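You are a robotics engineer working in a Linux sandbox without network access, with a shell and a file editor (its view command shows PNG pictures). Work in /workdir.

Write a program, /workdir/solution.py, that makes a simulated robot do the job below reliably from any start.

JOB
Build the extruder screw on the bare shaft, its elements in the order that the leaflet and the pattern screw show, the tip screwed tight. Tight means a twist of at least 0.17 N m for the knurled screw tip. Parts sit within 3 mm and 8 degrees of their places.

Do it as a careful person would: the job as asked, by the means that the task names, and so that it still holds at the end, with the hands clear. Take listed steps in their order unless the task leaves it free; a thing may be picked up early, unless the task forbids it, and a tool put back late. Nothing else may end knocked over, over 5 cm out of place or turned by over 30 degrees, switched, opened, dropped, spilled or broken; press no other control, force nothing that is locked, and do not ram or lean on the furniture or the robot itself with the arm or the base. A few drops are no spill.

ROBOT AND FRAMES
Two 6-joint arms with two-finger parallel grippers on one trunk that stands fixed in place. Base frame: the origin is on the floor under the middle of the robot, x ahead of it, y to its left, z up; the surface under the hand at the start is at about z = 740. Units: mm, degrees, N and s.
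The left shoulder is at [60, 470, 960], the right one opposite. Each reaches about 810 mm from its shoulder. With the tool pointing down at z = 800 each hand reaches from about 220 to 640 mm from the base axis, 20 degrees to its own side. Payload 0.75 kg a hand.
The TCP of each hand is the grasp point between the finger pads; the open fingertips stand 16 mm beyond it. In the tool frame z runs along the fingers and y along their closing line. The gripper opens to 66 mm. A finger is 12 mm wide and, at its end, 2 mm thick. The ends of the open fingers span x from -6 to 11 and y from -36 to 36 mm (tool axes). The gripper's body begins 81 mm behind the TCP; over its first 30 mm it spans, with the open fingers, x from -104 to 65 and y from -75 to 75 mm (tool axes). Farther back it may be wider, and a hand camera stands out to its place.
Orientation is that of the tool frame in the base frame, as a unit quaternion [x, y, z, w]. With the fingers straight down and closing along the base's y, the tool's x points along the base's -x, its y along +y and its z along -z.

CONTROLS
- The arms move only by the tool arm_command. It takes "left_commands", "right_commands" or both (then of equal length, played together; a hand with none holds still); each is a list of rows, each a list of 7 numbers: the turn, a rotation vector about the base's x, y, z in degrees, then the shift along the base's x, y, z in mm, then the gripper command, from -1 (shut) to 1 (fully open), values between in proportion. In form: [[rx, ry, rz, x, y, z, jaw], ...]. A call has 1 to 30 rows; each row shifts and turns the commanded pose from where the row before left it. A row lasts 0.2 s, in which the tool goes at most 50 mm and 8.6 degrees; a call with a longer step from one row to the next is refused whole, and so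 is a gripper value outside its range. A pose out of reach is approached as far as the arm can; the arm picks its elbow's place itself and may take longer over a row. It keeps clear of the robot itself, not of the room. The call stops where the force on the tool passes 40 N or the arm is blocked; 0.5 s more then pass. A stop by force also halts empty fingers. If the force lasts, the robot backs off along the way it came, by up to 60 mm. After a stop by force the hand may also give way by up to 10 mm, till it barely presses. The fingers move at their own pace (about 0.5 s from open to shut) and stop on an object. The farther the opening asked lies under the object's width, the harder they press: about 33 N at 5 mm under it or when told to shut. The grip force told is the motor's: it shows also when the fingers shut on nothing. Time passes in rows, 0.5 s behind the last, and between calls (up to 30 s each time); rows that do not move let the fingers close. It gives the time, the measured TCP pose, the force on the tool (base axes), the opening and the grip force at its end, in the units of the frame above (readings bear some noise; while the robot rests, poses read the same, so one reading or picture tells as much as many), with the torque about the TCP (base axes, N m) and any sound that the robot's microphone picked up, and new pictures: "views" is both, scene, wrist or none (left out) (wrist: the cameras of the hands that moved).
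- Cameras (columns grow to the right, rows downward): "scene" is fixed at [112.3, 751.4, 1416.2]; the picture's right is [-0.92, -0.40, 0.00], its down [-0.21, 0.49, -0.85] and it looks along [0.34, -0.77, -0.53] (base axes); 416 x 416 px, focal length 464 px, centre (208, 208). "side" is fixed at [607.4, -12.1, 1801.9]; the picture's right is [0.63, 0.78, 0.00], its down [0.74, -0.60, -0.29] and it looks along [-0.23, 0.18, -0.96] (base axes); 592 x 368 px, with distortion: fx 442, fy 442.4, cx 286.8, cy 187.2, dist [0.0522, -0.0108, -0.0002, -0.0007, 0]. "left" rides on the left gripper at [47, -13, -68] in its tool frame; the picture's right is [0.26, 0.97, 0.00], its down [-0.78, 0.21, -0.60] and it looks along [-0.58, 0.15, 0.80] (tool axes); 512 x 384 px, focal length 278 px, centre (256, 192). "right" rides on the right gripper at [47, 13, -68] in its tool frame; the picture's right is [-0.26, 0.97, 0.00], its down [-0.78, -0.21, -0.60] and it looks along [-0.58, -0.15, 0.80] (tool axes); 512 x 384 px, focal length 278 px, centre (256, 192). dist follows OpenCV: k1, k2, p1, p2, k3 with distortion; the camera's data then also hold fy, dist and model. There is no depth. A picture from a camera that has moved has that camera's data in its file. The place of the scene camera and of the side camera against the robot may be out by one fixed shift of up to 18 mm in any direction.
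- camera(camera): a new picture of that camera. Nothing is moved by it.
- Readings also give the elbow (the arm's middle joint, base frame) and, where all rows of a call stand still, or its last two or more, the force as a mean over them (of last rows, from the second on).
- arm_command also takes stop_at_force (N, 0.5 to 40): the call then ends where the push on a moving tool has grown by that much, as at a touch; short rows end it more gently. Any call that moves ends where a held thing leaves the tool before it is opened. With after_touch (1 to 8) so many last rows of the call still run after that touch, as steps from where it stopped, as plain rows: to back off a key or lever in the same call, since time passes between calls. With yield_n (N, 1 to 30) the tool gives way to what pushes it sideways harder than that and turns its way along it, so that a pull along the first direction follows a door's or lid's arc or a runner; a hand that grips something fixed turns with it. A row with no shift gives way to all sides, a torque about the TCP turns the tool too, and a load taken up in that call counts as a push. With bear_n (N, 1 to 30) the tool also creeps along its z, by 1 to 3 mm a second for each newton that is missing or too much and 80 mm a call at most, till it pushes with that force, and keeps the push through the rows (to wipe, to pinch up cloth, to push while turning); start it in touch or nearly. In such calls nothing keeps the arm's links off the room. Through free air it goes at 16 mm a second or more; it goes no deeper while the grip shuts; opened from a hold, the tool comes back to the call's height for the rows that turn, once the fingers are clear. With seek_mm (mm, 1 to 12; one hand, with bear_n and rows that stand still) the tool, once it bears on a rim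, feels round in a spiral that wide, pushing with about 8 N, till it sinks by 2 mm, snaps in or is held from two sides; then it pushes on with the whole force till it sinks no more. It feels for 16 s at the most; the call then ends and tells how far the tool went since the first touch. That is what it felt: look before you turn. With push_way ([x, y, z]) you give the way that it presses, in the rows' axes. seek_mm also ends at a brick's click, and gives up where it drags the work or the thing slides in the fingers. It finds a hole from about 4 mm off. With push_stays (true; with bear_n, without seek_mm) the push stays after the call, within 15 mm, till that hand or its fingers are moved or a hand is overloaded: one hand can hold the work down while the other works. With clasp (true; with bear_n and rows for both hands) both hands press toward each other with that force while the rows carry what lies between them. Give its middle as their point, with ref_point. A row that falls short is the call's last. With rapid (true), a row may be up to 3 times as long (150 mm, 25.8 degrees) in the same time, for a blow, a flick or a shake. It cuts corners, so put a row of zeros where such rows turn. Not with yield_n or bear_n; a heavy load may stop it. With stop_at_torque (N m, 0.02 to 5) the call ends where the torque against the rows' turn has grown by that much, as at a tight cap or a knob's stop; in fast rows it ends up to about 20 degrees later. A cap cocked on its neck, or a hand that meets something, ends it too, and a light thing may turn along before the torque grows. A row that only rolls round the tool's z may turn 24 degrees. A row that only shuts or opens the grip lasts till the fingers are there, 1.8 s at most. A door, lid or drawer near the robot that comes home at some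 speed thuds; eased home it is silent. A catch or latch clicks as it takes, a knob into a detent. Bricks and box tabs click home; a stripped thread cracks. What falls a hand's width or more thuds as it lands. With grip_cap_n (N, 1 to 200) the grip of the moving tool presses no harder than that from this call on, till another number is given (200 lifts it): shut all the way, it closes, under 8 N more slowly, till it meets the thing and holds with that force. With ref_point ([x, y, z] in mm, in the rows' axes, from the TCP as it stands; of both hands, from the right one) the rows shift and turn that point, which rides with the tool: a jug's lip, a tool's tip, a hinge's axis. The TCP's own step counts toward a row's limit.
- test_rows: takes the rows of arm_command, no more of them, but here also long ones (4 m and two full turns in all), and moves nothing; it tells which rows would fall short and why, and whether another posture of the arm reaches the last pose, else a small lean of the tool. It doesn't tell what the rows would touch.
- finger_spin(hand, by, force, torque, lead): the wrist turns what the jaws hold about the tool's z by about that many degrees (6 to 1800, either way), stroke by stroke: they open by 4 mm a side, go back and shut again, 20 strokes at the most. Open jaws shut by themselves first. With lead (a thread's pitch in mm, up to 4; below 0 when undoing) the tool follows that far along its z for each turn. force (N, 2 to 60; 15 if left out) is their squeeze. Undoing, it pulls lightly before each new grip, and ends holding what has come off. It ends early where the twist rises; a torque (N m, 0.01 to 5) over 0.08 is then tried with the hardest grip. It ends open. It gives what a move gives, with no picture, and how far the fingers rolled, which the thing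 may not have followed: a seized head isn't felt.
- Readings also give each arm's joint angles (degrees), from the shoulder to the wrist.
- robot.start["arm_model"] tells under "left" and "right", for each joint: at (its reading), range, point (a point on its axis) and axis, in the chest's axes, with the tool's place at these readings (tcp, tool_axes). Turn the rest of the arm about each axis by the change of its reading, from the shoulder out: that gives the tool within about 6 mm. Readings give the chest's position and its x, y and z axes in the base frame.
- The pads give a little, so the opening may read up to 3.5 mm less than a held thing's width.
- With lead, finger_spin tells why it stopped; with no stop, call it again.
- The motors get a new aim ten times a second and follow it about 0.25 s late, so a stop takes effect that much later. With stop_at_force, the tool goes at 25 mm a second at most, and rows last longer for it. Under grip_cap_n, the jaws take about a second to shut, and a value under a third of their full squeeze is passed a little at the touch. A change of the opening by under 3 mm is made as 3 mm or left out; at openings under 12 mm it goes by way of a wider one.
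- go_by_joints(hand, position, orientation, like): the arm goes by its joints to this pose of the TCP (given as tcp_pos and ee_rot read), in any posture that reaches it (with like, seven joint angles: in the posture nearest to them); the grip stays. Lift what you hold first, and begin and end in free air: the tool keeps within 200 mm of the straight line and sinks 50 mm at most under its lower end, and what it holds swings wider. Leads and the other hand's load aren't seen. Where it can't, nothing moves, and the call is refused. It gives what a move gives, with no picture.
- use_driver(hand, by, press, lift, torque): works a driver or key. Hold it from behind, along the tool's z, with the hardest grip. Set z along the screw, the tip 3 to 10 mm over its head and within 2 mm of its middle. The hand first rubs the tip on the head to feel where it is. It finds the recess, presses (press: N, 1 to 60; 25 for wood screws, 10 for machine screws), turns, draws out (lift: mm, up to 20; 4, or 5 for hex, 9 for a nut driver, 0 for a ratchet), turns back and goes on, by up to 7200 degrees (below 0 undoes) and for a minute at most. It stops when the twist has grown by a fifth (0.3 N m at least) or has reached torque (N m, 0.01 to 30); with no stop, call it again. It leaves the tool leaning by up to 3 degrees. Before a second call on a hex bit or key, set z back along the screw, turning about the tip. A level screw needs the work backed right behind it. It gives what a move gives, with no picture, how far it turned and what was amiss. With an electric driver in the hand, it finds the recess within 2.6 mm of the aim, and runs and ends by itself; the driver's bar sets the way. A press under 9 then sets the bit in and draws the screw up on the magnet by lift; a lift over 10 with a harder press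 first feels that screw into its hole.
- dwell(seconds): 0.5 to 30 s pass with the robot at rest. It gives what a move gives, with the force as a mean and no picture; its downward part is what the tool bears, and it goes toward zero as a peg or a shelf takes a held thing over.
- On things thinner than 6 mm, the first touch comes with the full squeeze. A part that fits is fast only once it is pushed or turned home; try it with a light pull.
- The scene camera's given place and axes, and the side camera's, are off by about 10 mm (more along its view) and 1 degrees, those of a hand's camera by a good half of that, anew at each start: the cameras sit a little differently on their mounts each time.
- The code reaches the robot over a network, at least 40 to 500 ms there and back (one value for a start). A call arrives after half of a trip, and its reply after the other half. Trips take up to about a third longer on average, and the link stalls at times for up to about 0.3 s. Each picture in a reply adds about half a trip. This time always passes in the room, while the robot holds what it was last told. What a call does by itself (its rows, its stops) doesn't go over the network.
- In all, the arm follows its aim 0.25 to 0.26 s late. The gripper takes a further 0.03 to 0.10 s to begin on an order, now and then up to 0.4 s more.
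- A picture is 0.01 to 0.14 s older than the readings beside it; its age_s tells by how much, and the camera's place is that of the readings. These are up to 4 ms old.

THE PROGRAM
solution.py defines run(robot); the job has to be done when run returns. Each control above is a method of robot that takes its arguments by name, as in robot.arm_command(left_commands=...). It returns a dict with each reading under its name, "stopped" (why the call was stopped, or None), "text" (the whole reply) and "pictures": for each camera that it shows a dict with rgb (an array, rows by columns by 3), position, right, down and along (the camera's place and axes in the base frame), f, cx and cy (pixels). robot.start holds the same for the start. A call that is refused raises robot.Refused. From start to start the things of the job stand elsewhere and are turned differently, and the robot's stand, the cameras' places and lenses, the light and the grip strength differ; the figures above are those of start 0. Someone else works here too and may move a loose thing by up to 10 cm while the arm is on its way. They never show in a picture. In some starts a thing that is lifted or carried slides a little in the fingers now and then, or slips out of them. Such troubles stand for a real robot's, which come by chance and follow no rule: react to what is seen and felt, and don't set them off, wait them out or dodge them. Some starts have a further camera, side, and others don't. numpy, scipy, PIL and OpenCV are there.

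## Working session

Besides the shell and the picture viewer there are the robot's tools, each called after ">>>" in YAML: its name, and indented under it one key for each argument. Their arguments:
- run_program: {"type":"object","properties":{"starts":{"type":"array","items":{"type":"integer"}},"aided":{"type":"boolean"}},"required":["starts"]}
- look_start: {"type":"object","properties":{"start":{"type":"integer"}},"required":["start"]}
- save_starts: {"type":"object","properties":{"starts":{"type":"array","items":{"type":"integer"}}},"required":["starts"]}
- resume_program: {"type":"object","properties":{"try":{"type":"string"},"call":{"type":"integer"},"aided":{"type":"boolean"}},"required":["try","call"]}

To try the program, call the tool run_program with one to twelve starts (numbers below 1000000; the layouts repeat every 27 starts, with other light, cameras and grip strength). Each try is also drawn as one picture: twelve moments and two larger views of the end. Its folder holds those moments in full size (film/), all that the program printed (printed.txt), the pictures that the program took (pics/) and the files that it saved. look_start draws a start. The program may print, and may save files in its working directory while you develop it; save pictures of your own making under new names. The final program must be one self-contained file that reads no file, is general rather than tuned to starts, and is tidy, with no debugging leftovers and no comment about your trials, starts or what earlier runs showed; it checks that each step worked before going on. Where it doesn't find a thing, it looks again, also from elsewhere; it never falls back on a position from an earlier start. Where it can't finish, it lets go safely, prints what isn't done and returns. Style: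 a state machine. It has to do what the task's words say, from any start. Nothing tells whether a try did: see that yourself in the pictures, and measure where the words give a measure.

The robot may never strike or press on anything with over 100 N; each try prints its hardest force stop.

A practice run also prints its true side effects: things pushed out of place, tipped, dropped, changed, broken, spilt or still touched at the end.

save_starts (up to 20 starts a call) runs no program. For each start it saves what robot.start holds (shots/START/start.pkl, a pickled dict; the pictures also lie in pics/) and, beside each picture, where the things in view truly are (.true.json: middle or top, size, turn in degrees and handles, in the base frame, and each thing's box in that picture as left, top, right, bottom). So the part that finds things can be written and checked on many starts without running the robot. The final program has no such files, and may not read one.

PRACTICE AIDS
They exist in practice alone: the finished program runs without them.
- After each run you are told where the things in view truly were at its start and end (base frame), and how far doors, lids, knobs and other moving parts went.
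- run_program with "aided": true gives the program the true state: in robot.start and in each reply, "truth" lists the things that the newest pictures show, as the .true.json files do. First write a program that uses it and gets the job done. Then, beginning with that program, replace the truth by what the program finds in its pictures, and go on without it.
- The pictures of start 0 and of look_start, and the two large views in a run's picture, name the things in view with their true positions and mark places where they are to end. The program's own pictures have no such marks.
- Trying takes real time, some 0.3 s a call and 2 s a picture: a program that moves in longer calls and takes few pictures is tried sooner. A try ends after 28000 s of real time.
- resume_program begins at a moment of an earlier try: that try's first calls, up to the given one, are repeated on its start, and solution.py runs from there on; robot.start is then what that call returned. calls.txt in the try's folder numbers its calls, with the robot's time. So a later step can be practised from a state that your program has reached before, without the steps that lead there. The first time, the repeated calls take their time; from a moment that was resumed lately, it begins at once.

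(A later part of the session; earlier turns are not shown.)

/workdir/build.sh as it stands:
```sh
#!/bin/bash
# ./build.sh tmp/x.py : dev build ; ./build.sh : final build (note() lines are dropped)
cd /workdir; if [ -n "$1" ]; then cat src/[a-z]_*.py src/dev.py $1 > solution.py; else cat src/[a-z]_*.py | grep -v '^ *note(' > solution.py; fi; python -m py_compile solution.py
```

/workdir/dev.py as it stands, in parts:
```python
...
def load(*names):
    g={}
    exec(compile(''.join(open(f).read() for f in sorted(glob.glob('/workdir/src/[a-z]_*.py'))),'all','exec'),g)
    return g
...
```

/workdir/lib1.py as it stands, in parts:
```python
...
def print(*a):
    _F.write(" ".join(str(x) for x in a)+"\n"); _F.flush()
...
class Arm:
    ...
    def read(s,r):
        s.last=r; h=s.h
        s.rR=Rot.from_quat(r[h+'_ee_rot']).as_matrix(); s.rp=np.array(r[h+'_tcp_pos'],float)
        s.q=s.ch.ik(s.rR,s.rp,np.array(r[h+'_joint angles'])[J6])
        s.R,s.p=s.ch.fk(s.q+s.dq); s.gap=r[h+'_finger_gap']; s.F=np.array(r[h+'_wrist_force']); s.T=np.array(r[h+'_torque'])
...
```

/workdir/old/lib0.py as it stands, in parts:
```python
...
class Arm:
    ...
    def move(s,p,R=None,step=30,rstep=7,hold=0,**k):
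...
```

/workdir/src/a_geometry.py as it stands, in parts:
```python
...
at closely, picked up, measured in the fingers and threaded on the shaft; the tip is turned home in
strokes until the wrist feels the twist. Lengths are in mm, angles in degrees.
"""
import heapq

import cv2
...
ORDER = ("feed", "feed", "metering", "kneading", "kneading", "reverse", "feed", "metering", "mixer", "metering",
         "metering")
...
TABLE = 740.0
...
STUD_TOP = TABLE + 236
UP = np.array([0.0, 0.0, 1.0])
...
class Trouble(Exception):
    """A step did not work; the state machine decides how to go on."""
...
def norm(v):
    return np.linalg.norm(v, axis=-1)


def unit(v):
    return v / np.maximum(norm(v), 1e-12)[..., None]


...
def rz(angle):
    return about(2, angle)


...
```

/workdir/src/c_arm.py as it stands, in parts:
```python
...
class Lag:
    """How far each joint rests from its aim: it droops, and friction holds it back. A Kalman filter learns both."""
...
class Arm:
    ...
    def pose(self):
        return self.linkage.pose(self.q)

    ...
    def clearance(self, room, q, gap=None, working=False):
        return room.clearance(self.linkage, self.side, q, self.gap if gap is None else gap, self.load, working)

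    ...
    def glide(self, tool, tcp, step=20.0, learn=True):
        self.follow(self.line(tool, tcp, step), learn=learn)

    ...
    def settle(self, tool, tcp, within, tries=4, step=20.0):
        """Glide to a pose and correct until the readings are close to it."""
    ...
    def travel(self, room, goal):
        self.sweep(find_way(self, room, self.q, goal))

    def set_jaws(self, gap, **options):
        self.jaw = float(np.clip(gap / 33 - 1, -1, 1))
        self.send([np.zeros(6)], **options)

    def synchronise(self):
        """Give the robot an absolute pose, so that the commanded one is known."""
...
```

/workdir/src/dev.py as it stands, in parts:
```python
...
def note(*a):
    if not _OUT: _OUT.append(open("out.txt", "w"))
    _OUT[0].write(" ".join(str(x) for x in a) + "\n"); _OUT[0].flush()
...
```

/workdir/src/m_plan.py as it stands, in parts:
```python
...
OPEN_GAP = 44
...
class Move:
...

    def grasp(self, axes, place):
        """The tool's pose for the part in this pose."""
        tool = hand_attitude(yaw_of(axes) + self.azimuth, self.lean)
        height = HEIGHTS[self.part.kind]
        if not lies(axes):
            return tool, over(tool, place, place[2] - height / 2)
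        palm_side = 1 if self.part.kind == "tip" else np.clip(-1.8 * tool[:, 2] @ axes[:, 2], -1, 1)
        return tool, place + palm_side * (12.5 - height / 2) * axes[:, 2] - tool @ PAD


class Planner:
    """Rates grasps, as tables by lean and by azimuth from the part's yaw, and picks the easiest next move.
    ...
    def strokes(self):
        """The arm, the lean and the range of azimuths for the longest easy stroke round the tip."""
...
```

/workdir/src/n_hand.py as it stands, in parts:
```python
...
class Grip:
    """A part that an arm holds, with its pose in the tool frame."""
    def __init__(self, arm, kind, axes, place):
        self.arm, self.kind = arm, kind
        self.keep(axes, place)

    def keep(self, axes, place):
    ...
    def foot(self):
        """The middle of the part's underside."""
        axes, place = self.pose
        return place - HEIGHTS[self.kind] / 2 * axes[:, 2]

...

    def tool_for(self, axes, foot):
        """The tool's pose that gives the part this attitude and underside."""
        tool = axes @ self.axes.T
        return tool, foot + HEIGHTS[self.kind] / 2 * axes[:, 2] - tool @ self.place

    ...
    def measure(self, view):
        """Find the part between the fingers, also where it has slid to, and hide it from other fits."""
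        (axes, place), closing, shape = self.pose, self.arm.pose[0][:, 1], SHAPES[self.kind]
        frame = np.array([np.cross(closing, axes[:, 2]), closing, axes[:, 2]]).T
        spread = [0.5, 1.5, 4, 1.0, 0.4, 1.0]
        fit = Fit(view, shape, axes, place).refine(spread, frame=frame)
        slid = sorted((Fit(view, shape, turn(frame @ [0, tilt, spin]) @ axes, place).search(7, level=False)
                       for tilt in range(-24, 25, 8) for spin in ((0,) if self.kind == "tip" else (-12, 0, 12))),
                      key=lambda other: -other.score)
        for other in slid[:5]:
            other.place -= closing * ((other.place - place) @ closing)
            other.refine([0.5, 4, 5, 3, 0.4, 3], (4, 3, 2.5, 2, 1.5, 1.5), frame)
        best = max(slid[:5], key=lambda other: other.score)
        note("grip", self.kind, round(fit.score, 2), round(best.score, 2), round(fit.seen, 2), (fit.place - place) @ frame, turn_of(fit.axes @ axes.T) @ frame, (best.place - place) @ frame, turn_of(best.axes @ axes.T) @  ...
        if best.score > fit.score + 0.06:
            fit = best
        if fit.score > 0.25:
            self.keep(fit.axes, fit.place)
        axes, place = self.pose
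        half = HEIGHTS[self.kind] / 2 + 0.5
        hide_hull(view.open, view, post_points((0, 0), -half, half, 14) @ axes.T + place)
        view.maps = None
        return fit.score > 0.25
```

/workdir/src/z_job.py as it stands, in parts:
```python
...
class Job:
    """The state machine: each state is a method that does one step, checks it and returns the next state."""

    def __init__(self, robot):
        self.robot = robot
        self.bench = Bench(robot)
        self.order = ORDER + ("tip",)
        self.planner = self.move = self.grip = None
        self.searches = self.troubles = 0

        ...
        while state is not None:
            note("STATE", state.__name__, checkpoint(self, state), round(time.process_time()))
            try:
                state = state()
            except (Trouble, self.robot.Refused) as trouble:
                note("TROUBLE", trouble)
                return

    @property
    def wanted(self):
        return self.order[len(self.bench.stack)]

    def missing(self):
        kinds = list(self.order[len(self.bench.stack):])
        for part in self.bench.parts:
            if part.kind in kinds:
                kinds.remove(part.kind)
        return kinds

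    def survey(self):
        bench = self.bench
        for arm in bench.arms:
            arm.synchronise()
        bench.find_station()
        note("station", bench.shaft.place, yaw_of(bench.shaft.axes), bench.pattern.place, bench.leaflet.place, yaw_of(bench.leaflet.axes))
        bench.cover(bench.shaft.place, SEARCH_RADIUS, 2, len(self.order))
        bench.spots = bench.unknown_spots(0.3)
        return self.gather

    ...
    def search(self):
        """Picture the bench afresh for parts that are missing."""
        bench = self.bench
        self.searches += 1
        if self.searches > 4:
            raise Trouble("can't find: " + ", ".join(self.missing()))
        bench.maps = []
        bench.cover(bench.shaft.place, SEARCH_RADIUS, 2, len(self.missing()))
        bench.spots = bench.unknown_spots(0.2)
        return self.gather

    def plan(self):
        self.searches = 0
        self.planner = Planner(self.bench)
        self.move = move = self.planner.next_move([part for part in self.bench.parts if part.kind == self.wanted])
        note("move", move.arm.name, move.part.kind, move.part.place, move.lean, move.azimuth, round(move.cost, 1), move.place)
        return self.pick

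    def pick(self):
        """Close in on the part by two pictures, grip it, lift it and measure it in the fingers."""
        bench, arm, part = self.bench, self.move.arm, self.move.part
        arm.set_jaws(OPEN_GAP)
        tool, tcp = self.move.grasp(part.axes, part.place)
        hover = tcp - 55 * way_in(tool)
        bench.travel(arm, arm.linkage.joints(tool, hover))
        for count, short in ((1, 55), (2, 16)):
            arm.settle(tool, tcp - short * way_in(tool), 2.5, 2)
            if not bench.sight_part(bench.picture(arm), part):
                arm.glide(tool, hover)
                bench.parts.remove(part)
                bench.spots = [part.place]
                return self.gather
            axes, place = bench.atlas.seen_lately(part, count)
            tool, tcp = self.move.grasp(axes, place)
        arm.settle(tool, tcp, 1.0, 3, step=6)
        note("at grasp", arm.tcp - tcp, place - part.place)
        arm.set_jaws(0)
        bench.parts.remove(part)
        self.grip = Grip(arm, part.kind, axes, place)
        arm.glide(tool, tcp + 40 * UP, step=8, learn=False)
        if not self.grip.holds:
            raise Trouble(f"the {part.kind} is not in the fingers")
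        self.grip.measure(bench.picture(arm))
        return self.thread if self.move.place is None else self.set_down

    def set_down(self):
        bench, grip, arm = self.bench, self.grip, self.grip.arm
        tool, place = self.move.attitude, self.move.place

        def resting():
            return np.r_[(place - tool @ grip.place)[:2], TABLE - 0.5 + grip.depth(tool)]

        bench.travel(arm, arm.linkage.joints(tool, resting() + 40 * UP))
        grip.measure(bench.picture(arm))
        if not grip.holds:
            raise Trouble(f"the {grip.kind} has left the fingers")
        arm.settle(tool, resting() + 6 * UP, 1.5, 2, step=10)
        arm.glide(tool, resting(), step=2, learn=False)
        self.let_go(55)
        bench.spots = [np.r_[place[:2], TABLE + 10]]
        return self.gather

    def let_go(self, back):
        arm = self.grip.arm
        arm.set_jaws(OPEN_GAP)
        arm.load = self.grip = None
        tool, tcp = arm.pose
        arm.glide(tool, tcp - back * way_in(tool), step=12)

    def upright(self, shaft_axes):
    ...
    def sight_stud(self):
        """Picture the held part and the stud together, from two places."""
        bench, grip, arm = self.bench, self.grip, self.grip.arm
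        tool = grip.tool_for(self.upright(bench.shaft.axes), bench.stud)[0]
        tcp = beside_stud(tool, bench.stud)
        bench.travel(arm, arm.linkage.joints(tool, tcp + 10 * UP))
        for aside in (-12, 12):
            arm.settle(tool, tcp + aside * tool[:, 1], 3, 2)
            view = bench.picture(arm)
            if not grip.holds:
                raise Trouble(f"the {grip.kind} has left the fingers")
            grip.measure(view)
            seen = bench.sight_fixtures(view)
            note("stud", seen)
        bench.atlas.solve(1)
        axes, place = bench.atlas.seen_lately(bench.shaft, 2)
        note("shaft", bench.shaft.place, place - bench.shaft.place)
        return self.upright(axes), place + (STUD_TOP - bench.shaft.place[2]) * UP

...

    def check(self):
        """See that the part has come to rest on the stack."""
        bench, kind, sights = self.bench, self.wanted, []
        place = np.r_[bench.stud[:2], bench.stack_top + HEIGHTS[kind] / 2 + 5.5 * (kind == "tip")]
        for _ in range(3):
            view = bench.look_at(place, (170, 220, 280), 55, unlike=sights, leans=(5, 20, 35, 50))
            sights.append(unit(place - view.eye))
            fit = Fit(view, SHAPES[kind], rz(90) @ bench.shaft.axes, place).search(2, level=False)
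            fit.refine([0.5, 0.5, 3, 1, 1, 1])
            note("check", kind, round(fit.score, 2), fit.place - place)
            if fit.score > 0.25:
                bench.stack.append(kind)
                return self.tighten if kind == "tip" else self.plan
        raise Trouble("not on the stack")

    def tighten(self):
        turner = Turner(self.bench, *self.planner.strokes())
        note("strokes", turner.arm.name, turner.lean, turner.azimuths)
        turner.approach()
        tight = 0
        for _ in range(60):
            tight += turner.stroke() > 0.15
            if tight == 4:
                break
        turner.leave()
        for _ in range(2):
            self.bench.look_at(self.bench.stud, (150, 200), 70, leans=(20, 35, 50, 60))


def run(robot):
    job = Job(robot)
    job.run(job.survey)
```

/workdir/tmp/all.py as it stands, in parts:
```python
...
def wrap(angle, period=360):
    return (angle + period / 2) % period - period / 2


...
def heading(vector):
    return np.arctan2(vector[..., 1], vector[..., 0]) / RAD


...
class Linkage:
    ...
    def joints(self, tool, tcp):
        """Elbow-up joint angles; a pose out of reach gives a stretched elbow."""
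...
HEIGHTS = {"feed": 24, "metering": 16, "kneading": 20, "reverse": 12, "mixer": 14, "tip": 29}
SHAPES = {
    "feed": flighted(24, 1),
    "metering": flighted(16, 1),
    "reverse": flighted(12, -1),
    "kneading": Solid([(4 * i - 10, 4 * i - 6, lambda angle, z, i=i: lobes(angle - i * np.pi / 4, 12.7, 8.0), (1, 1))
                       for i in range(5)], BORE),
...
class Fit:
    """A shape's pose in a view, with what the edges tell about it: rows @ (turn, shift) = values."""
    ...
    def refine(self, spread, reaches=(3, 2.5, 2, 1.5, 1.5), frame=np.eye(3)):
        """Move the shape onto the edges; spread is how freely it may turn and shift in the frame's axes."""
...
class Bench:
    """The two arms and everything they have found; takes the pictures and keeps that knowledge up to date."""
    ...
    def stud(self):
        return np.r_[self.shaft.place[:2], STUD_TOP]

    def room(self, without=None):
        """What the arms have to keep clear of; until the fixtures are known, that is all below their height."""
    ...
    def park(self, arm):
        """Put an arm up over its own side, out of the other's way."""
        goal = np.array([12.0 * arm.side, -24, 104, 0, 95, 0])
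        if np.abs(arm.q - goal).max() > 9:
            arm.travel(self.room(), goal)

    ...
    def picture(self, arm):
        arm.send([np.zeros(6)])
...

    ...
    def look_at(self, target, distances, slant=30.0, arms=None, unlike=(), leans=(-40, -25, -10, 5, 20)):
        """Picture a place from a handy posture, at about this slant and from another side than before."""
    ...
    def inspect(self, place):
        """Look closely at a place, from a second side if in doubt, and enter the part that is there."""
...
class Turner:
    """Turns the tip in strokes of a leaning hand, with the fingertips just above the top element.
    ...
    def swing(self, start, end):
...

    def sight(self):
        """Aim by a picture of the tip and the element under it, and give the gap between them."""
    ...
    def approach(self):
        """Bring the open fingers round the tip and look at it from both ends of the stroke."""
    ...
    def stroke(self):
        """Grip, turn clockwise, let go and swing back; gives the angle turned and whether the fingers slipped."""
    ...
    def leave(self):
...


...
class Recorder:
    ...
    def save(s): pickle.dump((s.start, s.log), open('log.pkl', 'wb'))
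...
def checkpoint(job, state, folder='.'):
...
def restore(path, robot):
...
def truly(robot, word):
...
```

```bash
cd /workdir && python - <<'E'
p='/workdir/src/z_job.py'; s=open(p).read()
a=s.index("    def __init__(self, robot):"); b=s.index("    @property\n    def wanted")
s=s[:a]+'''    PATIENCE = 12

    def __init__(self, robot):
        self.robot = robot
        self.bench = Bench(robot)
        self.order = ORDER + ("tip",)
        self.planner = self.move = self.grip = None
        self.searches = self.failures = 0

    def run(self, state):
        while state is not None:
            note("STATE", state.__name__, checkpoint(self, state), round(time.process_time()))
            try:
                state = state()
            except (Trouble, self.robot.Refused) as trouble:
                note("TROUBLE", trouble)
                print(f"{state.__name__}: {trouble}")
                self.failures += 1
                state = self.recover if self.failures < self.PATIENCE + 3 else self.give_up

'''+s[b:]

s=s.replace('''        if self.searches > 4:
            raise Trouble("can't find: " + ", ".join(self.missing()))
''','''        if self.searches > 4:
            print("not found: " + ", ".join(self.missing()))
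            return self.give_up if self.wanted not in [part.kind for part in bench.parts] else self.plan
''')
s=s.replace('''        self.searches = 0
        self.planner = Planner(self.bench)
''','''        self.planner = Planner(self.bench, self.failures)
''')
s=s.replace('''                arm.glide(tool, hover)
                bench.parts.remove(part)
                bench.spots = [part.place]
                return self.gather
''','''                bench.parts.remove(part)
                bench.spots = [part.place]
                raise Trouble(f"the {part.kind} is no longer where it was")
''')
s=s.replace('''        self.grip = Grip(arm, part.kind, axes, place)
        arm.glide(tool, tcp + 40 * UP, step=8, learn=False)
        if not self.grip.holds:
            raise Trouble(f"the {part.kind} is not in the fingers")
        self.grip.measure(bench.picture(arm))
''','''        self.grip = Grip(arm, part.kind, axes, place)
        self.grip.make_sure()
        arm.glide(tool, tcp + 40 * UP, step=8, learn=False)
        self.grip.measure(bench.picture(arm))
''')
s=s.replace('''        grip.measure(bench.picture(arm))
        if not grip.holds:
            raise Trouble(f"the {grip.kind} has left the fingers")
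''','''        grip.measure(bench.picture(arm))
''')
s=s.replace('''        self.let_go(55)
        bench.spots = [np.r_[place[:2], TABLE + 10]]
        return self.gather

    def let_go(self, back):
        arm = self.grip.arm
        arm.set_jaws(OPEN_GAP)
        arm.load = self.grip = None
''','''        bench.spots = [np.r_[place[:2], TABLE + 10]]
        self.failures += 1
        self.let_go(55)
        return self.gather

    def let_go(self, back):
        arm = self.bench.busy
        arm.set_jaws(OPEN_GAP)
        arm.load = self.grip = None
''')
s=s.replace('''            if not grip.holds:
                raise Trouble(f"the {grip.kind} has left the fingers")
            grip.measure(view)
''','''            grip.measure(view)
''')
a=s.index("    def check(self):"); b=s.index("def run(robot):")
s=s[:a]+'''    def check(self):
        """See that the part has come to rest on the stack."""
        bench, kind, sights = self.bench, self.wanted, []
        place = np.r_[bench.stud[:2], bench.stack_top + HEIGHTS[kind] / 2 + 5.5 * (kind == "tip")]
        for _ in range(3):
            view = bench.look_at(place, (170, 220, 280), 55, unlike=sights, leans=(5, 20, 35, 50))
            sights.append(unit(place - view.eye))
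            fit = Fit(view, SHAPES[kind], rz(90) @ bench.shaft.axes, place).search(2, level=False)
            fit.refine([0.5, 0.5, 3, 1, 1, 1])
            note("check", kind, round(fit.score, 2), fit.place - place)
            if fit.score > 0.3:
                bench.stack.append(kind)
                self.searches = self.failures = 0
                return self.tighten if kind == "tip" else self.plan
        raise Trouble(f"the {kind} is not on the stack")

    def tighten(self):
        """Turn the tip until the fingers have slipped on it in three strokes, and see that it is seated."""
        turner = Turner(self.bench, *self.planner.strokes())
        note("strokes", turner.arm.name, turner.lean, turner.azimuths)
        turner.approach()
        turned = slips = 0
        while slips < 3:
            angle, slipped = turner.stroke()
            turned, slips = turned + angle, slips + slipped
            if turned > 9 * 360:
                raise Trouble("the tip doesn't get tight")
        gap = turner.sight()
        if gap is not None and gap > 1.5:
            raise Trouble("the tip is not seated")
        turner.leave()
        return self.finish

    def finish(self):
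        for arm in self.bench.arms:
            self.bench.park(arm)
        print("The screw is built and its tip is tight.")

    def recover(self):
        """Get the hand clear, then try again with what it holds or look for what it has lost."""
        bench, grip, arm = self.bench, self.grip, self.bench.busy
        at_shaft = grip is not None and norm((grip.foot - bench.stud)[:2]) < 15
        if grip is not None and grip.holds:
            tool, tcp = arm.pose
            arm.glide(tool, tcp + max(at_shaft * (STUD_TOP + 12 - grip.foot[2]), 12) * UP, step=4, learn=False)
            arm.synchronise()
            grip.failures += 1
            if self.move.place is None and grip.failures < 2 and self.failures < self.PATIENCE:
                return self.thread
            self.move.turn_back()
            return self.set_down
        if grip is not None and not at_shaft:
            bench.spots = [np.r_[grip.foot[:2], TABLE + 10]]
        if arm is not None:
            self.let_go(40 * (grip is not None or arm.clearance(bench.room(), arm.q)[0] < 20))
            arm.synchronise()
        if self.failures >= self.PATIENCE:
            return self.give_up
        if bench.leaflet is None:
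            return self.survey
        return self.check if at_shaft else self.tighten if "tip" in bench.stack else self.gather

    def give_up(self):
        """Let go, get the hands clear if that can be done, and tell what is left to do."""
        left = [f"fit the {kind}" for kind in self.order[len(self.bench.stack):]] + ["tighten the tip"]
        print("Not done: " + ", ".join(left) + ".")
        try:
            for arm in self.bench.arms:
                arm.set_jaws(OPEN_GAP)
                self.bench.park(arm)
        except (Trouble, self.robot.Refused) as trouble:
            print(f"The hands are not parked: {trouble}")


'''+s[b:]
s=s.replace('''        bench = self.bench
        while bench.spots and self.missing():
            here = (bench.busy or bench.arms[0]).tcp
            bench.spots.sort(key=lambda place: -norm(place - here))
            bench.inspect(bench.spots[-1])
            bench.spots.pop()
''','''        bench = self.bench
        while bench.spots and self.missing():
            bench.spots.sort(key=lambda place: -norm(place - bench.busy.tcp))
            with contextlib.suppress(NoView):
                bench.inspect(bench.spots[-1])
            bench.spots.pop()
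''')
open(p,'w').write(s)

p='/workdir/src/a_geometry.py'; s=open(p).read()
s=s.replace("import heapq\n","import contextlib\nimport heapq\n").replace("until the wrist feels the twist","until the fingers slip on it")
open(p,'w').write(s)

p='/workdir/src/n_hand.py'; s=open(p).read()
s=s.replace('''        self.arm, self.kind = arm, kind
''','''        self.arm, self.kind = arm, kind
        self.failures = 0
''')
s=s.replace('''    def tool_for(self''','''    def make_sure(self):
        if not self.holds:
            raise Trouble(f"the {self.kind} is not in the fingers")

    def tool_for(self''')
s=s.replace('''        (axes, place), closing, shape = self.pose''','''        self.make_sure()
        (axes, place), closing, shape = self.pose''')
open(p,'w').write(s)

p='/workdir/src/m_plan.py'; s=open(p).read()
s=s.replace('''    def grasp(self, axes, place):
        """The tool's''','''    def turn_back(self):
        """Make it the move that puts the part back as it was."""
        self.attitude, self.place = self.grasp(self.part.axes, self.part.place)[0], self.part.place

    def grasp(self, axes, place):
        """The tool's''')
open(p,'w').write(s)
E
cat > tmp/job.py <<'E'
def run(robot):
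    robot = Recorder(robot)
    job = Job(robot)
    try: job.run(job.survey)
    finally: robot.save()
E
cat > tmp/x.py <<'E'
def run(robot):
    robot = Recorder(robot)
    job, state = restore('/workdir/runs/027_start0/states/572.z', robot)
    job.failures = 0
    for a in job.bench.arms: a.lag = Lag(a.nominal)
    job.planner = Planner(job.bench, 0)
    try: job.run(state)
    finally: robot.save()
E
./build.sh tmp/x.py; head -3 runs/027_start0/calls.txt; grep -n STATE runs/027_start0/out.txt
```

```text
1 0.8 s go_by_joints
2 1.6 s go_by_joints
3 7.2 s arm_command
1:STATE thread 550 1
13:STATE check 569 1
15:STATE tighten 572 1
```

>>> resume_program:
  try: "027_start0"
  call: 572
  aided: true

```text
start 0: the program ran to its end; ended at 1608 s after 419 calls; force stops 0; side effects: none; picture: runs/032_start0/film.png
truly, at the start (base frame, mm): feed element middle [485.0, 143.0, 752.0], turned -129.0 degrees; feed element middle [300.0, 29.0, 752.0], turned 28.0 degrees; metering element middle [443.0, 315.0, 748.0], turned -72.0 degrees; kneading block middle [337.0, 249.0, 750.0], turned 27.0 degrees; kneading block middle [227.0, 26.0, 750.0], turned 66.0 degrees; reverse element middle [366.0, -90.0, 746.0], turned 53.0 degrees; feed element middle [403.0, -23.0, 752.0], turned -144.0 degrees; metering element middle [404.0, 208.0, 748.0], turned -106.0 degrees; toothed mixer middle [258.0, 171.0, 747.0], turned 8.0 degrees; metering element middle [476.0, 37.0, 748.0], turned 91.0 degrees; metering element middle [533.0, 159.0, 748.0], turned -173.0 degrees; knurled screw tip middle [474.0, -197.0, 752.0], turned -162.0 degrees
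truly, at the end (base frame, mm): feed element middle [390.0, 100.0, 776.0], turned -90.0 degrees; feed element middle [390.0, 100.0, 800.0], turned -90.0 degrees; metering element middle [390.0, 100.0, 820.0], turned 89.0 degrees; kneading block middle [390.0, 100.0, 838.0], turned -92.0 degrees; kneading block middle [390.0, 100.0, 858.0], turned 90.0 degrees; reverse element middle [390.0, 100.0, 874.0], turned 90.0 degrees; feed element middle [390.0, 100.0, 892.0], turned -87.0 degrees; metering element middle [390.0, 100.0, 912.0], turned -90.0 degrees; toothed mixer middle [390.0, 100.0, 927.0], turned 88.0 degrees; metering element middle [390.0, 100.0, 958.0], turned 87.0 degrees; metering element middle [390.0, 100.0, 942.0], turned 88.0 degrees; knurled screw tip middle [390.0, 100.0, 980.0], turned 123.0 degrees
tighten: the hand doesn't settle at the tip
The screw is built and its tip is tight.
```

```bash
cd /workdir && cut -c1-170 runs/032_start0/out.txt | (head -24; echo ...; tail -24)
```

```text
STATE tighten 572 0
strokes right 45 [100  90  80  70  60  50  40  30  20]
sight tip 0.5 0.54 [390.   101.84 987.43] [390.4  102.04 958.19] 6.74 [([390.0, 100.0, 986.0], 0, -104.0)]
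sight tip 0.58 0.5 [390.03 100.87 987.06] [390.06 101.91 957.61] 6.95 [([390.0, 100.0, 986.0], 0, -104.0)]
hold 2 [-0.06 -0.68 -0.32] [ 0.37 -0.47 -0.49] 22.9
stroke [22.9 22.9 22.8 22.8 22.8 22.8 22.8 22.8 22.8] False [-0.8   0.33 -0.47] [([390.0, 100.0, 986.0], 0, 175.0)]
hold 3 [ 1.21  0.06 -0.42] [ 0.22  0.64 -1.21] 22.2
stroke [22.2 22.1 22.1 22.1 22.1 22.1 22.1 22.1 22.1] False [ 0.42  0.58 -0.55] [([390.0, 100.0, 986.0], 0, 92.0)]
hold 1 [ 1.2  -0.44  0.03] [ 0.34 -0.36  0.22] 22.6
stroke [22.6 22.4 22.4 22.4 22.4 22.4 22.3 22.3 22.3] False [0.27 0.52 0.47] [([390.0, 100.0, 985.0], 0, 16.0)]
hold 8 [1.04 0.44 0.2 ] [-0.25  0.51 -0.36] 23.4
stroke [23.4 22.9 22.9 22.9 22.8 22.8 22.8 22.8 22.8] False [ 0.7   0.69 -0.3 ] [([390.0, 100.0, 985.0], 0, -64.0)]
hold 6 [ 1.56 -0.37  0.07] [ 0.28 -0.14 -2.31] 23.1
stroke [23.1 22.8 22.8 22.8 22.8 22.8 22.8 22.8 22.8] False [-0.15  0.38 -2.09] [([390.0, 100.0, 985.0], 0, -149.0)]
hold 3 [ 1.83 -0.15 -0.88] [0.18 0.98 1.55] 22.3
stroke [22.3 22.2 22.2 22.1 22.1 22.1 22.1 22.1 22.1] False [1.04 1.1  1.43] [([390.0, 100.0, 985.0], 0, 128.0)]
hold 1 [ 0.86 -0.13 -0.14] [ 0.29 -0.25  0.03] 22.6
stroke [22.6 22.6 22.6 22.4 22.3 22.3 22.3 22.2 22.2] False [0.88 0.7  0.27] [([390.0, 100.0, 985.0], 0, 52.0)]
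hold 4 [1.61 0.38 0.17] [0.26 0.85 0.  ] 23.1
stroke [23.1 22.9 22.9 22.9 22.9 22.9 22.9 22.9 22.9] False [0.5  0.88 0.03] [([390.0, 100.0, 984.0], 0, -30.0)]
hold 1 [ 1.87 -0.2  -0.12] [ 0.36 -0.13  0.46] 22.8
stroke [22.8 22.8 22.8 22.8 22.8 22.8 22.7 22.7 22.7] False [0.32 0.66 0.41] [([390.0, 100.0, 984.0], 0, -113.0)]
hold 2 [ 1.87 -0.53  0.26] [ 0.17 -0.37  0.17] 22.3
stroke [22.3 22.2 22.2 22.2 22.2 22.1 22.1 22.1 22.1] False [-0.15  0.46 -0.09] [([390.0, 100.0, 984.0], 0, 164.0)]
...
```

```bash
cd /workdir && cut -c1-150 runs/032_start0/out.txt | tail -52 | grep -v '^stroke .*False' ; grep '^stroke' runs/032_start0/out.txt | tail -7 | cut -c1-150
```

```text
hold 2 [ 1.87 -0.53  0.26] [ 0.17 -0.37  0.17] 22.3
hold 4 [ 0.64 -0.49 -0.43] [ 0.12 -0.81 -0.42] 22.8
hold 7 [ 1.71 -0.49 -0.35] [-0.1  -0.02 -0.54] 23.5
hold 1 [ 1.25  0.16 -0.9 ] [0.06 1.49 1.83] 23.0
hold 2 [ 1.53  0.08 -0.09] [ 0.34  0.35 -0.19] 22.3
hold 1 [ 1.91 -0.42 -0.49] [ 0.4  -0.36 -0.51] 22.7
hold 2 [ 1.28 -0.95  0.5 ] [ 0.3  -1.07  0.15] 23.2
hold 0 [ 1.35 -1.23 -0.64] [ 0.64 -0.85 -0.7 ] 22.8
hold 0 [ 1.27 -0.73 -0.69] [ 0.44 -0.24 -0.54] 22.6
hold 2 [ 1.85  0.41 -0.16] [-0.07  0.97 -0.64] 23.0
TROUBLE the hand doesn't settle at the tip
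STATE recover 851 2
STATE tighten 854 2
strokes right 45 [100  90  80  70  60  50  40  30  20]
sight tip 0.58 0.36 [389.99 101.58 983.2 ] [390.7  101.79 958.04] 2.65 [([390.0, 100.0, 982.0], 0, 154.0)]
sight tip 0.59 0.36 [390.34 100.78 982.59] [390.5  101.56 957.57] 2.52 [([390.0, 100.0, 982.0], 0, 154.0)]
hold 1 [0.15 0.28 0.51] [0.1  0.17 0.48] 23.1
hold 2 [-1.11  0.1  -0.92] [ 0.14 -0.38 -0.89] 22.7
hold 0 [-0.11 -0.64 -0.21] [ 0.23 -0.53  0.09] 22.6
hold 0 [ 0.46 -1.46  0.07] [ 0.45 -1.35  0.17] 22.9
hold 0 [-0.64 -1.47  0.02] [ 0.42 -1.03  0.46] 23.1
hold 0 [-0.54 -1.48 -0.54] [ 0.37 -1.56 -0.55] 22.7
hold 1 [ 1.64 -1.01  0.57] [ 0.36 -0.32  0.67] 22.6
hold 2 [-0.3  -0.77 -0.65] [ 0.29 -0.76 -0.81] 22.9
hold 1 [-1.36 -0.07 -0.14] [ 0.46 -0.66 -1.1 ] 23.0
hold 0 [-0.24 -1.5  -0.98] [ 0.19 -1.37 -1.09] 22.7
stroke [22.7 22.7 22.8 23.1] True [ 0.    0.16 -0.65] [([390.0, 100.0, 980.0], 0, 123.0)]
hold 1 [ 0.3  -1.26 -0.66] [ 0.37 -1.06 -0.83] 23.0
stroke [23.  22.6 22.8 23.1] True [ 0.13  0.62 -0.47] [([390.0, 100.0, 980.0], 0, 123.0)]
hold 0 [-0.56 -0.55 -0.17] [ 0.13 -0.43 -0.07] 23.0
stroke [23.  22.6 22.8 23.1] True [0.19 0.68 0.26] [([390.0, 100.0, 980.0], 0, 123.0)]
sight tip 0.57 0.27 [389.95 100.51 981.23] [389.95 101.04 958.32] 0.41 [([390.0, 100.0, 980.0], 0, 123.0)]
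STATE finish 990 3
stroke [22.7 22.7 22.7 22.8 22.8 22.7 22.7 22.7 22.7] False [-1.57 -0.   -0.61] [([390.0, 100.0, 981.0], 0, 27.0)]
stroke [22.6 22.6 22.4 22.4 22.4 22.4 22.4 22.4 22.4] False [-0.95  0.24  0.71] [([390.0, 100.0, 980.0], 0, -55.0)]
stroke [22.9 22.9 22.9 22.9 22.9 22.9 22.9 22.9 22.9] False [-1.17  0.37 -0.6 ] [([390.0, 100.0, 980.0], 0, -135.0)]
stroke [23. 23. 23. 23. 23. 23. 23. 23. 23.] False [-0.8   0.31 -0.78] [([390.0, 100.0, 980.0], 0, 141.0)]
stroke [22.7 22.7 22.8 23.1] True [ 0.    0.16 -0.65] [([390.0, 100.0, 980.0], 0, 123.0)]
stroke [23.  22.6 22.8 23.1] True [ 0.13  0.62 -0.47] [([390.0, 100.0, 980.0], 0, 123.0)]
stroke [23.  22.6 22.8 23.1] True [0.19 0.68 0.26] [([390.0, 100.0, 980.0], 0, 123.0)]
```

View /workdir/runs/032_start0/film.png

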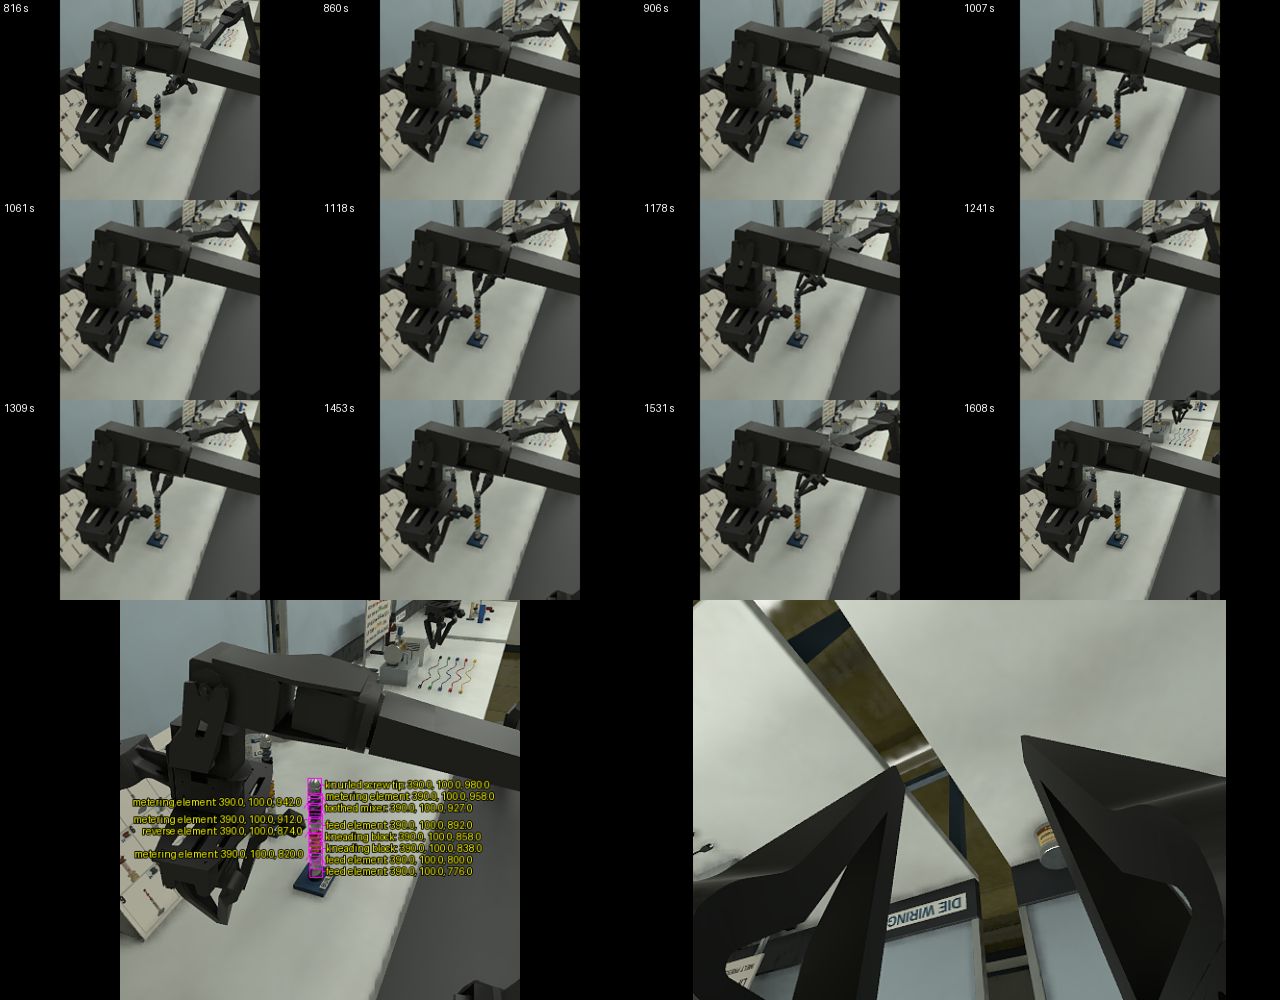

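```bash
cd /workdir && echo 027; grep '^stroke ' runs/027_start0/out.txt | sed 's/.*\[(\[390.0, 100.0, //' | tr -d '\n' | sed 's/\], 0,//g'; echo; echo 032;  grep '^stroke ' runs/032_start0/out.txt | sed 's/.*\[(\[390.0, 100.0, //' | tr -d '\n' | sed 's/\], 0,//g'; echo; cat > tmp/k.py <<'E'
from dev import *
st,log=pickle.load(open('runs/032_start0/log.pkl','rb'))
print(log[-5][2]['text'])
print(set(l for n,k,r in log for l in r['text'].split('\n') if 'ound' in l or 'hear' in l))
for n,k,r in log[-75:-8]:
    if n=='arm_command': print(r['right_finger_gap'],r['right_torque'],r['right_wrist_force'],[t['yaw'] for t in r.get('truth',[]) if 'tip' in t['name']])
E
./py tmp/k.py
```

```text
027
986.0 175.0)]986.0 93.0)]986.0 17.0)]985.0 -63.0)]985.0 -145.0)]985.0 133.0)]985.0 51.0)]984.0 -29.0)]984.0 -110.0)]984.0 167.0)]984.0 88.0)]983.0 8.0)]983.0 -77.0)]983.0 -158.0)]983.0 123.0)]983.0 42.0)]982.0 -40.0)]982.0 -122.0)]982.0 159.0)]982.0 79.0)]981.0 -2.0)]981.0 -88.0)]981.0 -166.0)]981.0 112.0)]981.0 23.0)]980.0 -57.0)]980.0 -124.0)]980.0 -124.0)]
032
986.0 175.0)]986.0 92.0)]985.0 16.0)]985.0 -64.0)]985.0 -149.0)]985.0 128.0)]985.0 52.0)]984.0 -30.0)]984.0 -113.0)]984.0 164.0)]984.0 89.0)]983.0 6.0)]983.0 -77.0)]983.0 -160.0)]983.0 120.0)]983.0 39.0)]982.0 -44.0)]982.0 -124.0)]982.0 154.0)]982.0 73.0)]981.0 -11.0)]981.0 -91.0)]981.0 -170.0)]981.0 109.0)]981.0 27.0)]980.0 -55.0)]980.0 -135.0)]980.0 141.0)]980.0 123.0)]980.0 123.0)]980.0 123.0)]
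clock: 1600.0
left_tcp_pos: [299.1, 507.2, 1116.0]
left_ee_rot: [-0.105, 0.992, -0.033, 0.062]
left_wrist_force: [-0.3, -0.1, -0.5]
left_mean force: [-0.22, 0.03, -0.02]
left_torque: [0.0, -0.02, -0.01]
left_finger_gap: 43.7
left_grip_force: 0.0
left_joint angles: [-12.7, -25.6, 0.0, 104.5, 4.7, 94.4, -0.1]
left_elbow: [-14.2, 453.0, 1256.0]
right_tcp_pos: [398.5, 86.2, 998.4]
right_ee_rot: [0.71, -0.571, -0.32, -0.259]
right_wrist_force: [-5.8, -5.9, -0.6]
right_mean force: [-9.7, -10.42, -1.96]
right_torque: [-0.01, -0.08, -0.06]
right_finger_gap: 44.1
right_grip_force: 0.4
right_joint angles: [47.9, 44.2, 0.0, 46.3, 42.8, 63.5, -65.2]
right_elbow: [229.1, -283.0, 1133.0]
right joints allow a turn about the tool's z of: [240.0, -110.0]
chest position: [-0.0, 0.0, 959.9]
chest axes: [[1.0, 0.0, 0.0], [0.0, 1.0, 0.0], [0.0, 0.0, 1.0]]
set()
23.1 [0.3, -0.15, 0.15] [-6.0, -12.6, 0.6] [118.0]
23.1 [0.17, 0.06, 0.17] [-4.3, -12.9, -0.8] [109.0]
44.1 [0.26, 0.02, 0.12] [-6.9, -17.0, -3.4] [109.0]
44.1 [0.07, -0.19, -0.17] [-12.1, -12.8, -2.1] [109.0]
22.7 [-0.11, -0.15, -0.1] [-5.8, -5.3, -0.1] [108.0]
22.7 [0.02, 0.28, 0.21] [7.6, 9.7, 0.3] [98.0]
22.7 [-0.13, 0.28, 0.16] [10.5, 11.8, 0.4] [88.0]
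22.8 [-0.19, 0.33, 0.12] [8.7, 9.8, 0.5] [78.0]
22.8 [-0.19, 0.28, 0.04] [7.3, 12.7, 0.3] [68.0]
22.7 [0.25, 0.09, 0.07] [-4.5, -9.4, -0.5] [57.0]
22.7 [0.33, -0.09, 0.13] [-7.7, -14.5, -0.4] [47.0]
22.7 [0.24, 0.02, 0.19] [-6.0, -13.4, -0.5] [37.0]
22.7 [0.2, 0.02, 0.19] [-6.9, -17.0, 0.0] [27.0]
43.7 [0.17, -0.19, 0.16] [-7.3, -16.3, -2.6] [27.0]
43.7 [0.05, -0.13, -0.15] [-11.0, -10.8, -1.6] [27.0]
43.7 [0.16, -0.03, -0.1] [-10.0, -10.2, -2.5] [27.0]
22.6 [0.19, 0.0, -0.1] [-9.9, -12.4, -0.1] [24.0]
22.6 [-0.2, 0.26, 0.19] [13.5, 15.5, 0.7] [14.0]
22.4 [0.1, 0.2, 0.06] [9.7, 14.0, -0.2] [4.0]
22.4 [-0.26, 0.27, 0.06] [10.6, 16.5, -0.4] [-6.0]
22.4 [-0.2, 0.3, 0.0] [11.4, 16.9, 0.5] [-16.0]
22.4 [0.35, 0.02, 0.02] [-3.1, -6.6, 0.5] [-26.0]
22.4 [0.34, 0.01, 0.12] [-3.1, -8.2, 1.2] [-35.0]
22.4 [0.28, 0.04, 0.14] [-3.2, -9.9, -0.1] [-45.0]
22.4 [0.31, 0.08, 0.2] [-3.0, -11.8, 0.2] [-55.0]
44.4 [0.26, 0.0, 0.14] [-7.2, -17.4, -3.2] [-55.0]
44.4 [0.09, -0.17, -0.18] [-11.4, -13.2, -2.3] [-55.0]
44.4 [0.19, -0.07, -0.15] [-11.5, -13.6, -2.6] [-55.0]
44.4 [0.21, -0.06, -0.15] [-12.8, -13.8, -3.5] [-55.0]
22.9 [-0.04, 0.17, 0.1] [-3.5, -6.3, 0.8] [-55.0]
22.9 [-0.14, 0.23, 0.19] [12.1, 13.7, 0.9] [-66.0]
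22.9 [-0.05, 0.23, 0.14] [10.6, 12.1, -0.2] [-75.0]
22.9 [-0.17, 0.33, 0.13] [9.1, 13.5, 1.3] [-85.0]
22.9 [-0.17, 0.35, 0.04] [8.3, 11.8, 0.3] [-95.0]
22.9 [0.28, 0.09, 0.08] [-5.2, -9.5, 0.3] [-105.0]
22.9 [0.34, 0.09, 0.13] [-5.1, -12.2, 0.5] [-115.0]
22.9 [0.3, 0.14, 0.16] [-5.6, -13.9, -0.2] [-125.0]
22.9 [0.31, -0.04, 0.2] [-5.4, -15.1, 0.7] [-135.0]
43.9 [0.21, -0.03, 0.09] [-4.5, -13.0, -2.4] [-135.0]
43.9 [0.01, -0.15, -0.16] [-9.2, -9.9, -1.9] [-135.0]
43.9 [0.12, -0.01, -0.08] [-11.6, -12.6, -2.6] [-135.0]
23.0 [0.0, 0.1, 0.06] [-4.2, -5.4, -1.2] [-138.0]
23.0 [-0.29, 0.0, 0.09] [10.6, 13.2, -0.4] [-148.0]
23.0 [-0.12, 0.17, 0.16] [10.4, 14.1, 0.6] [-158.0]
23.0 [-0.19, 0.22, 0.06] [11.5, 14.6, -1.1] [-168.0]
23.0 [-0.28, 0.26, 0.07] [10.6, 15.9, -0.3] [-178.0]
23.0 [0.27, -0.03, 0.05] [-5.4, -10.5, -0.3] [171.0]
23.0 [0.27, 0.03, 0.08] [-3.3, -8.4, 0.1] [161.0]
23.0 [0.28, -0.05, 0.15] [-5.2, -13.0, 0.2] [151.0]
23.0 [0.26, -0.1, 0.2] [-4.4, -14.6, 0.0] [141.0]
44.0 [0.22, -0.1, 0.11] [-3.8, -10.4, -1.0] [141.0]
44.0 [0.08, -0.21, -0.18] [-12.6, -12.1, -2.8] [141.0]
22.7 [-0.36, 0.11, 0.16] [1.4, 0.8, 3.4] [141.0]
22.7 [0.0, 0.2, 0.23] [11.8, 12.0, -0.3] [131.0]
22.8 [-0.09, 0.39, 0.43] [11.8, 13.1, -0.2] [123.0]
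23.1 [0.04, 0.07, 0.19] [9.1, 11.7, -2.9] [123.0]
44.1 [-0.16, 0.2, 0.09] [10.1, 13.3, -0.6] [123.0]
44.1 [0.07, -0.23, -0.19] [-12.1, -12.3, -3.6] [123.0]
44.1 [0.18, -0.07, -0.19] [-13.3, -14.1, -1.8] [123.0]
23.0 [-0.14, 0.28, 0.23] [1.7, 0.1, 3.4] [123.0]
22.6 [-0.15, 0.35, 0.39] [10.1, 9.0, 1.0] [123.0]
22.8 [-0.22, 0.39, 0.48] [10.5, 9.2, 0.8] [123.0]
23.1 [-0.09, 0.19, 0.24] [10.0, 11.9, -2.5] [123.0]
44.1 [0.19, -0.2, -0.06] [5.4, 8.6, -3.3] [123.0]
44.1 [0.09, -0.16, -0.17] [-11.8, -12.1, -3.0] [123.0]
23.0 [0.05, -0.24, -0.24] [-8.9, -8.0, 0.2] [123.0]
22.6 [-0.13, 0.3, 0.35] [10.3, 9.9, 1.5] [123.0]
```

```bash
cd /workdir && cat > tmp/k.py <<'E'
from dev import *
for run in ('017_start0','018_start0','019_start0','027_start0','032_start0'):
    x=pickle.load(open(f'runs/{run}/log.pkl','rb'))
    log=x[1] if isinstance(x,tuple) else [(0,0,e[-1]) for e in x]
    tot=0; last=None; lz=None; out=[]; lz2=None
    for i,(n,k,r) in enumerate(log):
        if not isinstance(r,dict): continue
        t=[t for t in r.get('truth') or [] if 'tip' in t['name']]
        e=sorted(t_['centre'][2] for t_ in r.get('truth') or [] if 'tip' not in t_['name'] and 'leaf' not in t_['name'] and t_['centre'][2]>860)
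        if not t or t[0]['centre'][2]<970: continue
        y=t[0]['yaw']; z=t[0]['centre'][2]
        if last is not None: tot+=wrap(last-y)
        last=y
        if z!=lz: out.append(f'[{i}] z{z} at {tot:.0f} yaw {y}')
        if e!=lz2 and run>'02': out.append(f'   [{i}] {e} at {tot:.0f}')
        lz=z; lz2=e
    print(run,'total',tot,'yaw',last); print('\n'.join(out[:40]))
print([t for t in r['truth'] if 'tip' in t['name']])
E
./py tmp/k.py
```

```text
017_start0 total 2150.0 yaw -166.0
[0] z986.0 at 0 yaw -176.0
[14] z985.0 at 269 yaw -85.0
[40] z984.0 at 628 yaw -84.0
[60] z983.0 at 987 yaw -83.0
[80] z982.0 at 1348 yaw -84.0
[106] z981.0 at 1707 yaw -83.0
[126] z980.0 at 2065 yaw -81.0
018_start0 total 66.0 yaw -176.0
[0] z980.0 at 0 yaw -110.0
019_start0 total 66.0 yaw -176.0
[0] z980.0 at 0 yaw -110.0
027_start0 total 2192.0 yaw -124.0
[0] z1017.0 at 0 yaw -92.0
   [0] [873.0, 891.0, 911.0, 926.0, 941.0, 957.0] at 0
[1] z1004.0 at 1 yaw -93.0
[4] z1000.0 at 0 yaw -92.0
[5] z1005.0 at 1 yaw -93.0
[8] z998.0 at 1 yaw -93.0
[9] z995.0 at 1 yaw -93.0
[10] z994.0 at 0 yaw -92.0
[11] z992.0 at 1 yaw -93.0
[12] z989.0 at 1 yaw -93.0
[14] z986.0 at 1 yaw -93.0
[71] z985.0 at 252 yaw 16.0
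[127] z984.0 at 617 yaw 11.0
[180] z983.0 at 980 yaw 8.0
[237] z982.0 at 1337 yaw 11.0
[295] z981.0 at 1700 yaw 8.0
   [302] [874.0, 892.0, 912.0, 927.0, 942.0, 958.0] at 1714
[356] z980.0 at 2055 yaw 13.0
032_start0 total 2293.0 yaw 123.0
[0] z986.0 at 0 yaw -104.0
   [0] [873.0, 891.0, 911.0, 926.0, 941.0, 957.0] at 0
[44] z985.0 at 240 yaw 16.0
[117] z984.0 at 606 yaw 10.0
[179] z983.0 at 970 yaw 6.0
[235] z982.0 at 1329 yaw 7.0
[310] z981.0 at 1687 yaw 9.0
[361] z980.0 at 2042 yaw 14.0
   [398] [874.0, 892.0, 912.0, 927.0, 942.0, 958.0] at 2293
[{'name': 'knurled screw tip', 'centre': [390.0, 100.0, 980.0], 'size': [24.0, 24.0, 29.0], 'yaw': 123.0, 'tilt': 0, 'foot_top_z': [966.0, 995.0]}]
```

```bash
cd /workdir && ls runs/032_start0/states && cat > tmp/x.py <<'E'
def run(robot):
    robot = Recorder(robot)
    job, state = restore('/workdir/runs/032_start0/states/990.z', robot)
    B = job.bench
    def tip(): return truly(robot, 'tip')[0][2], [x[2] for x in truly(robot, 'meter') if x[0][2] > 950]
    up = Turner(B, B.arms[0], 0, 0, 0); up.pad[2] = 977.5; arm = up.arm
    az0 = heading(B.stud - arm.linkage.shoulder)
    try:
        arm.set_jaws(OPEN_GAP); B.travel(arm, arm.linkage.joints(*up.pose(az0, 45))); arm.glide(*up.pose(az0)); B.picture(arm)
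        for way, n in ((-1, 8), (1, 12), (1, 12), (1, 12), (1, 12), (1, 12), (1, 12), (-1, 14), (-1, 14), (-1, 14), (-1, 14)):
            arm.settle(*up.pose(az0), 0.8, 6, step=10); arm.set_jaws(0); out = []
            for i in range(n):
                up.swing(az0 + way * 4 * i, az0 + way * 4 * (i + 1)); out.append('%.2f/%.1f/%d' % (arm.twist, arm.gap, tip()[0]))
            note(way, *out, tip())
            arm.set_jaws(OPEN_GAP); up.swing(az0 + way * 4 * n, az0)
    finally: robot.save()
E
./build.sh tmp/x.py
```

```text
572.z
851.z
854.z
990.z
```

>>> resume_program:
  try: "032_start0"
  call: 990
  aided: true

```text
start 0: the program ran to its end; ended at 1955 s after 211 calls; force stops 0; side effects: none; picture: runs/033_start0/film.png
truly, at the start (base frame, mm): feed element middle [485.0, 143.0, 752.0], turned -129.0 degrees; feed element middle [300.0, 29.0, 752.0], turned 28.0 degrees; metering element middle [443.0, 315.0, 748.0], turned -72.0 degrees; kneading block middle [337.0, 249.0, 750.0], turned 27.0 degrees; kneading block middle [227.0, 26.0, 750.0], turned 66.0 degrees; reverse element middle [366.0, -90.0, 746.0], turned 53.0 degrees; feed element middle [403.0, -23.0, 752.0], turned -144.0 degrees; metering element middle [404.0, 208.0, 748.0], turned -106.0 degrees; toothed mixer middle [258.0, 171.0, 747.0], turned 8.0 degrees; metering element middle [476.0, 37.0, 748.0], turned 91.0 degrees; metering element middle [533.0, 159.0, 748.0], turned -173.0 degrees; knurled screw tip middle [474.0, -197.0, 752.0], turned -162.0 degrees
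truly, at the end (base frame, mm): feed element middle [390.0, 100.0, 776.0], turned -90.0 degrees; feed element middle [390.0, 100.0, 800.0], turned -90.0 degrees; metering element middle [390.0, 100.0, 820.0], turned 89.0 degrees; kneading block middle [390.0, 100.0, 838.0], turned -92.0 degrees; kneading block middle [390.0, 100.0, 858.0], turned 90.0 degrees; reverse element middle [390.0, 100.0, 874.0], turned 90.0 degrees; feed element middle [390.0, 100.0, 892.0], turned -87.0 degrees; metering element middle [390.0, 100.0, 912.0], turned -90.0 degrees; toothed mixer middle [390.0, 100.0, 927.0], turned 89.0 degrees; metering element middle [390.0, 100.0, 958.0], turned 87.0 degrees; metering element middle [390.0, 100.0, 942.0], turned 89.0 degrees; knurled screw tip middle [390.0, 100.0, 980.0], turned 125.0 degrees; leaflet middle [716.0, 162.0, 873.0], turned -89.0 degrees
```

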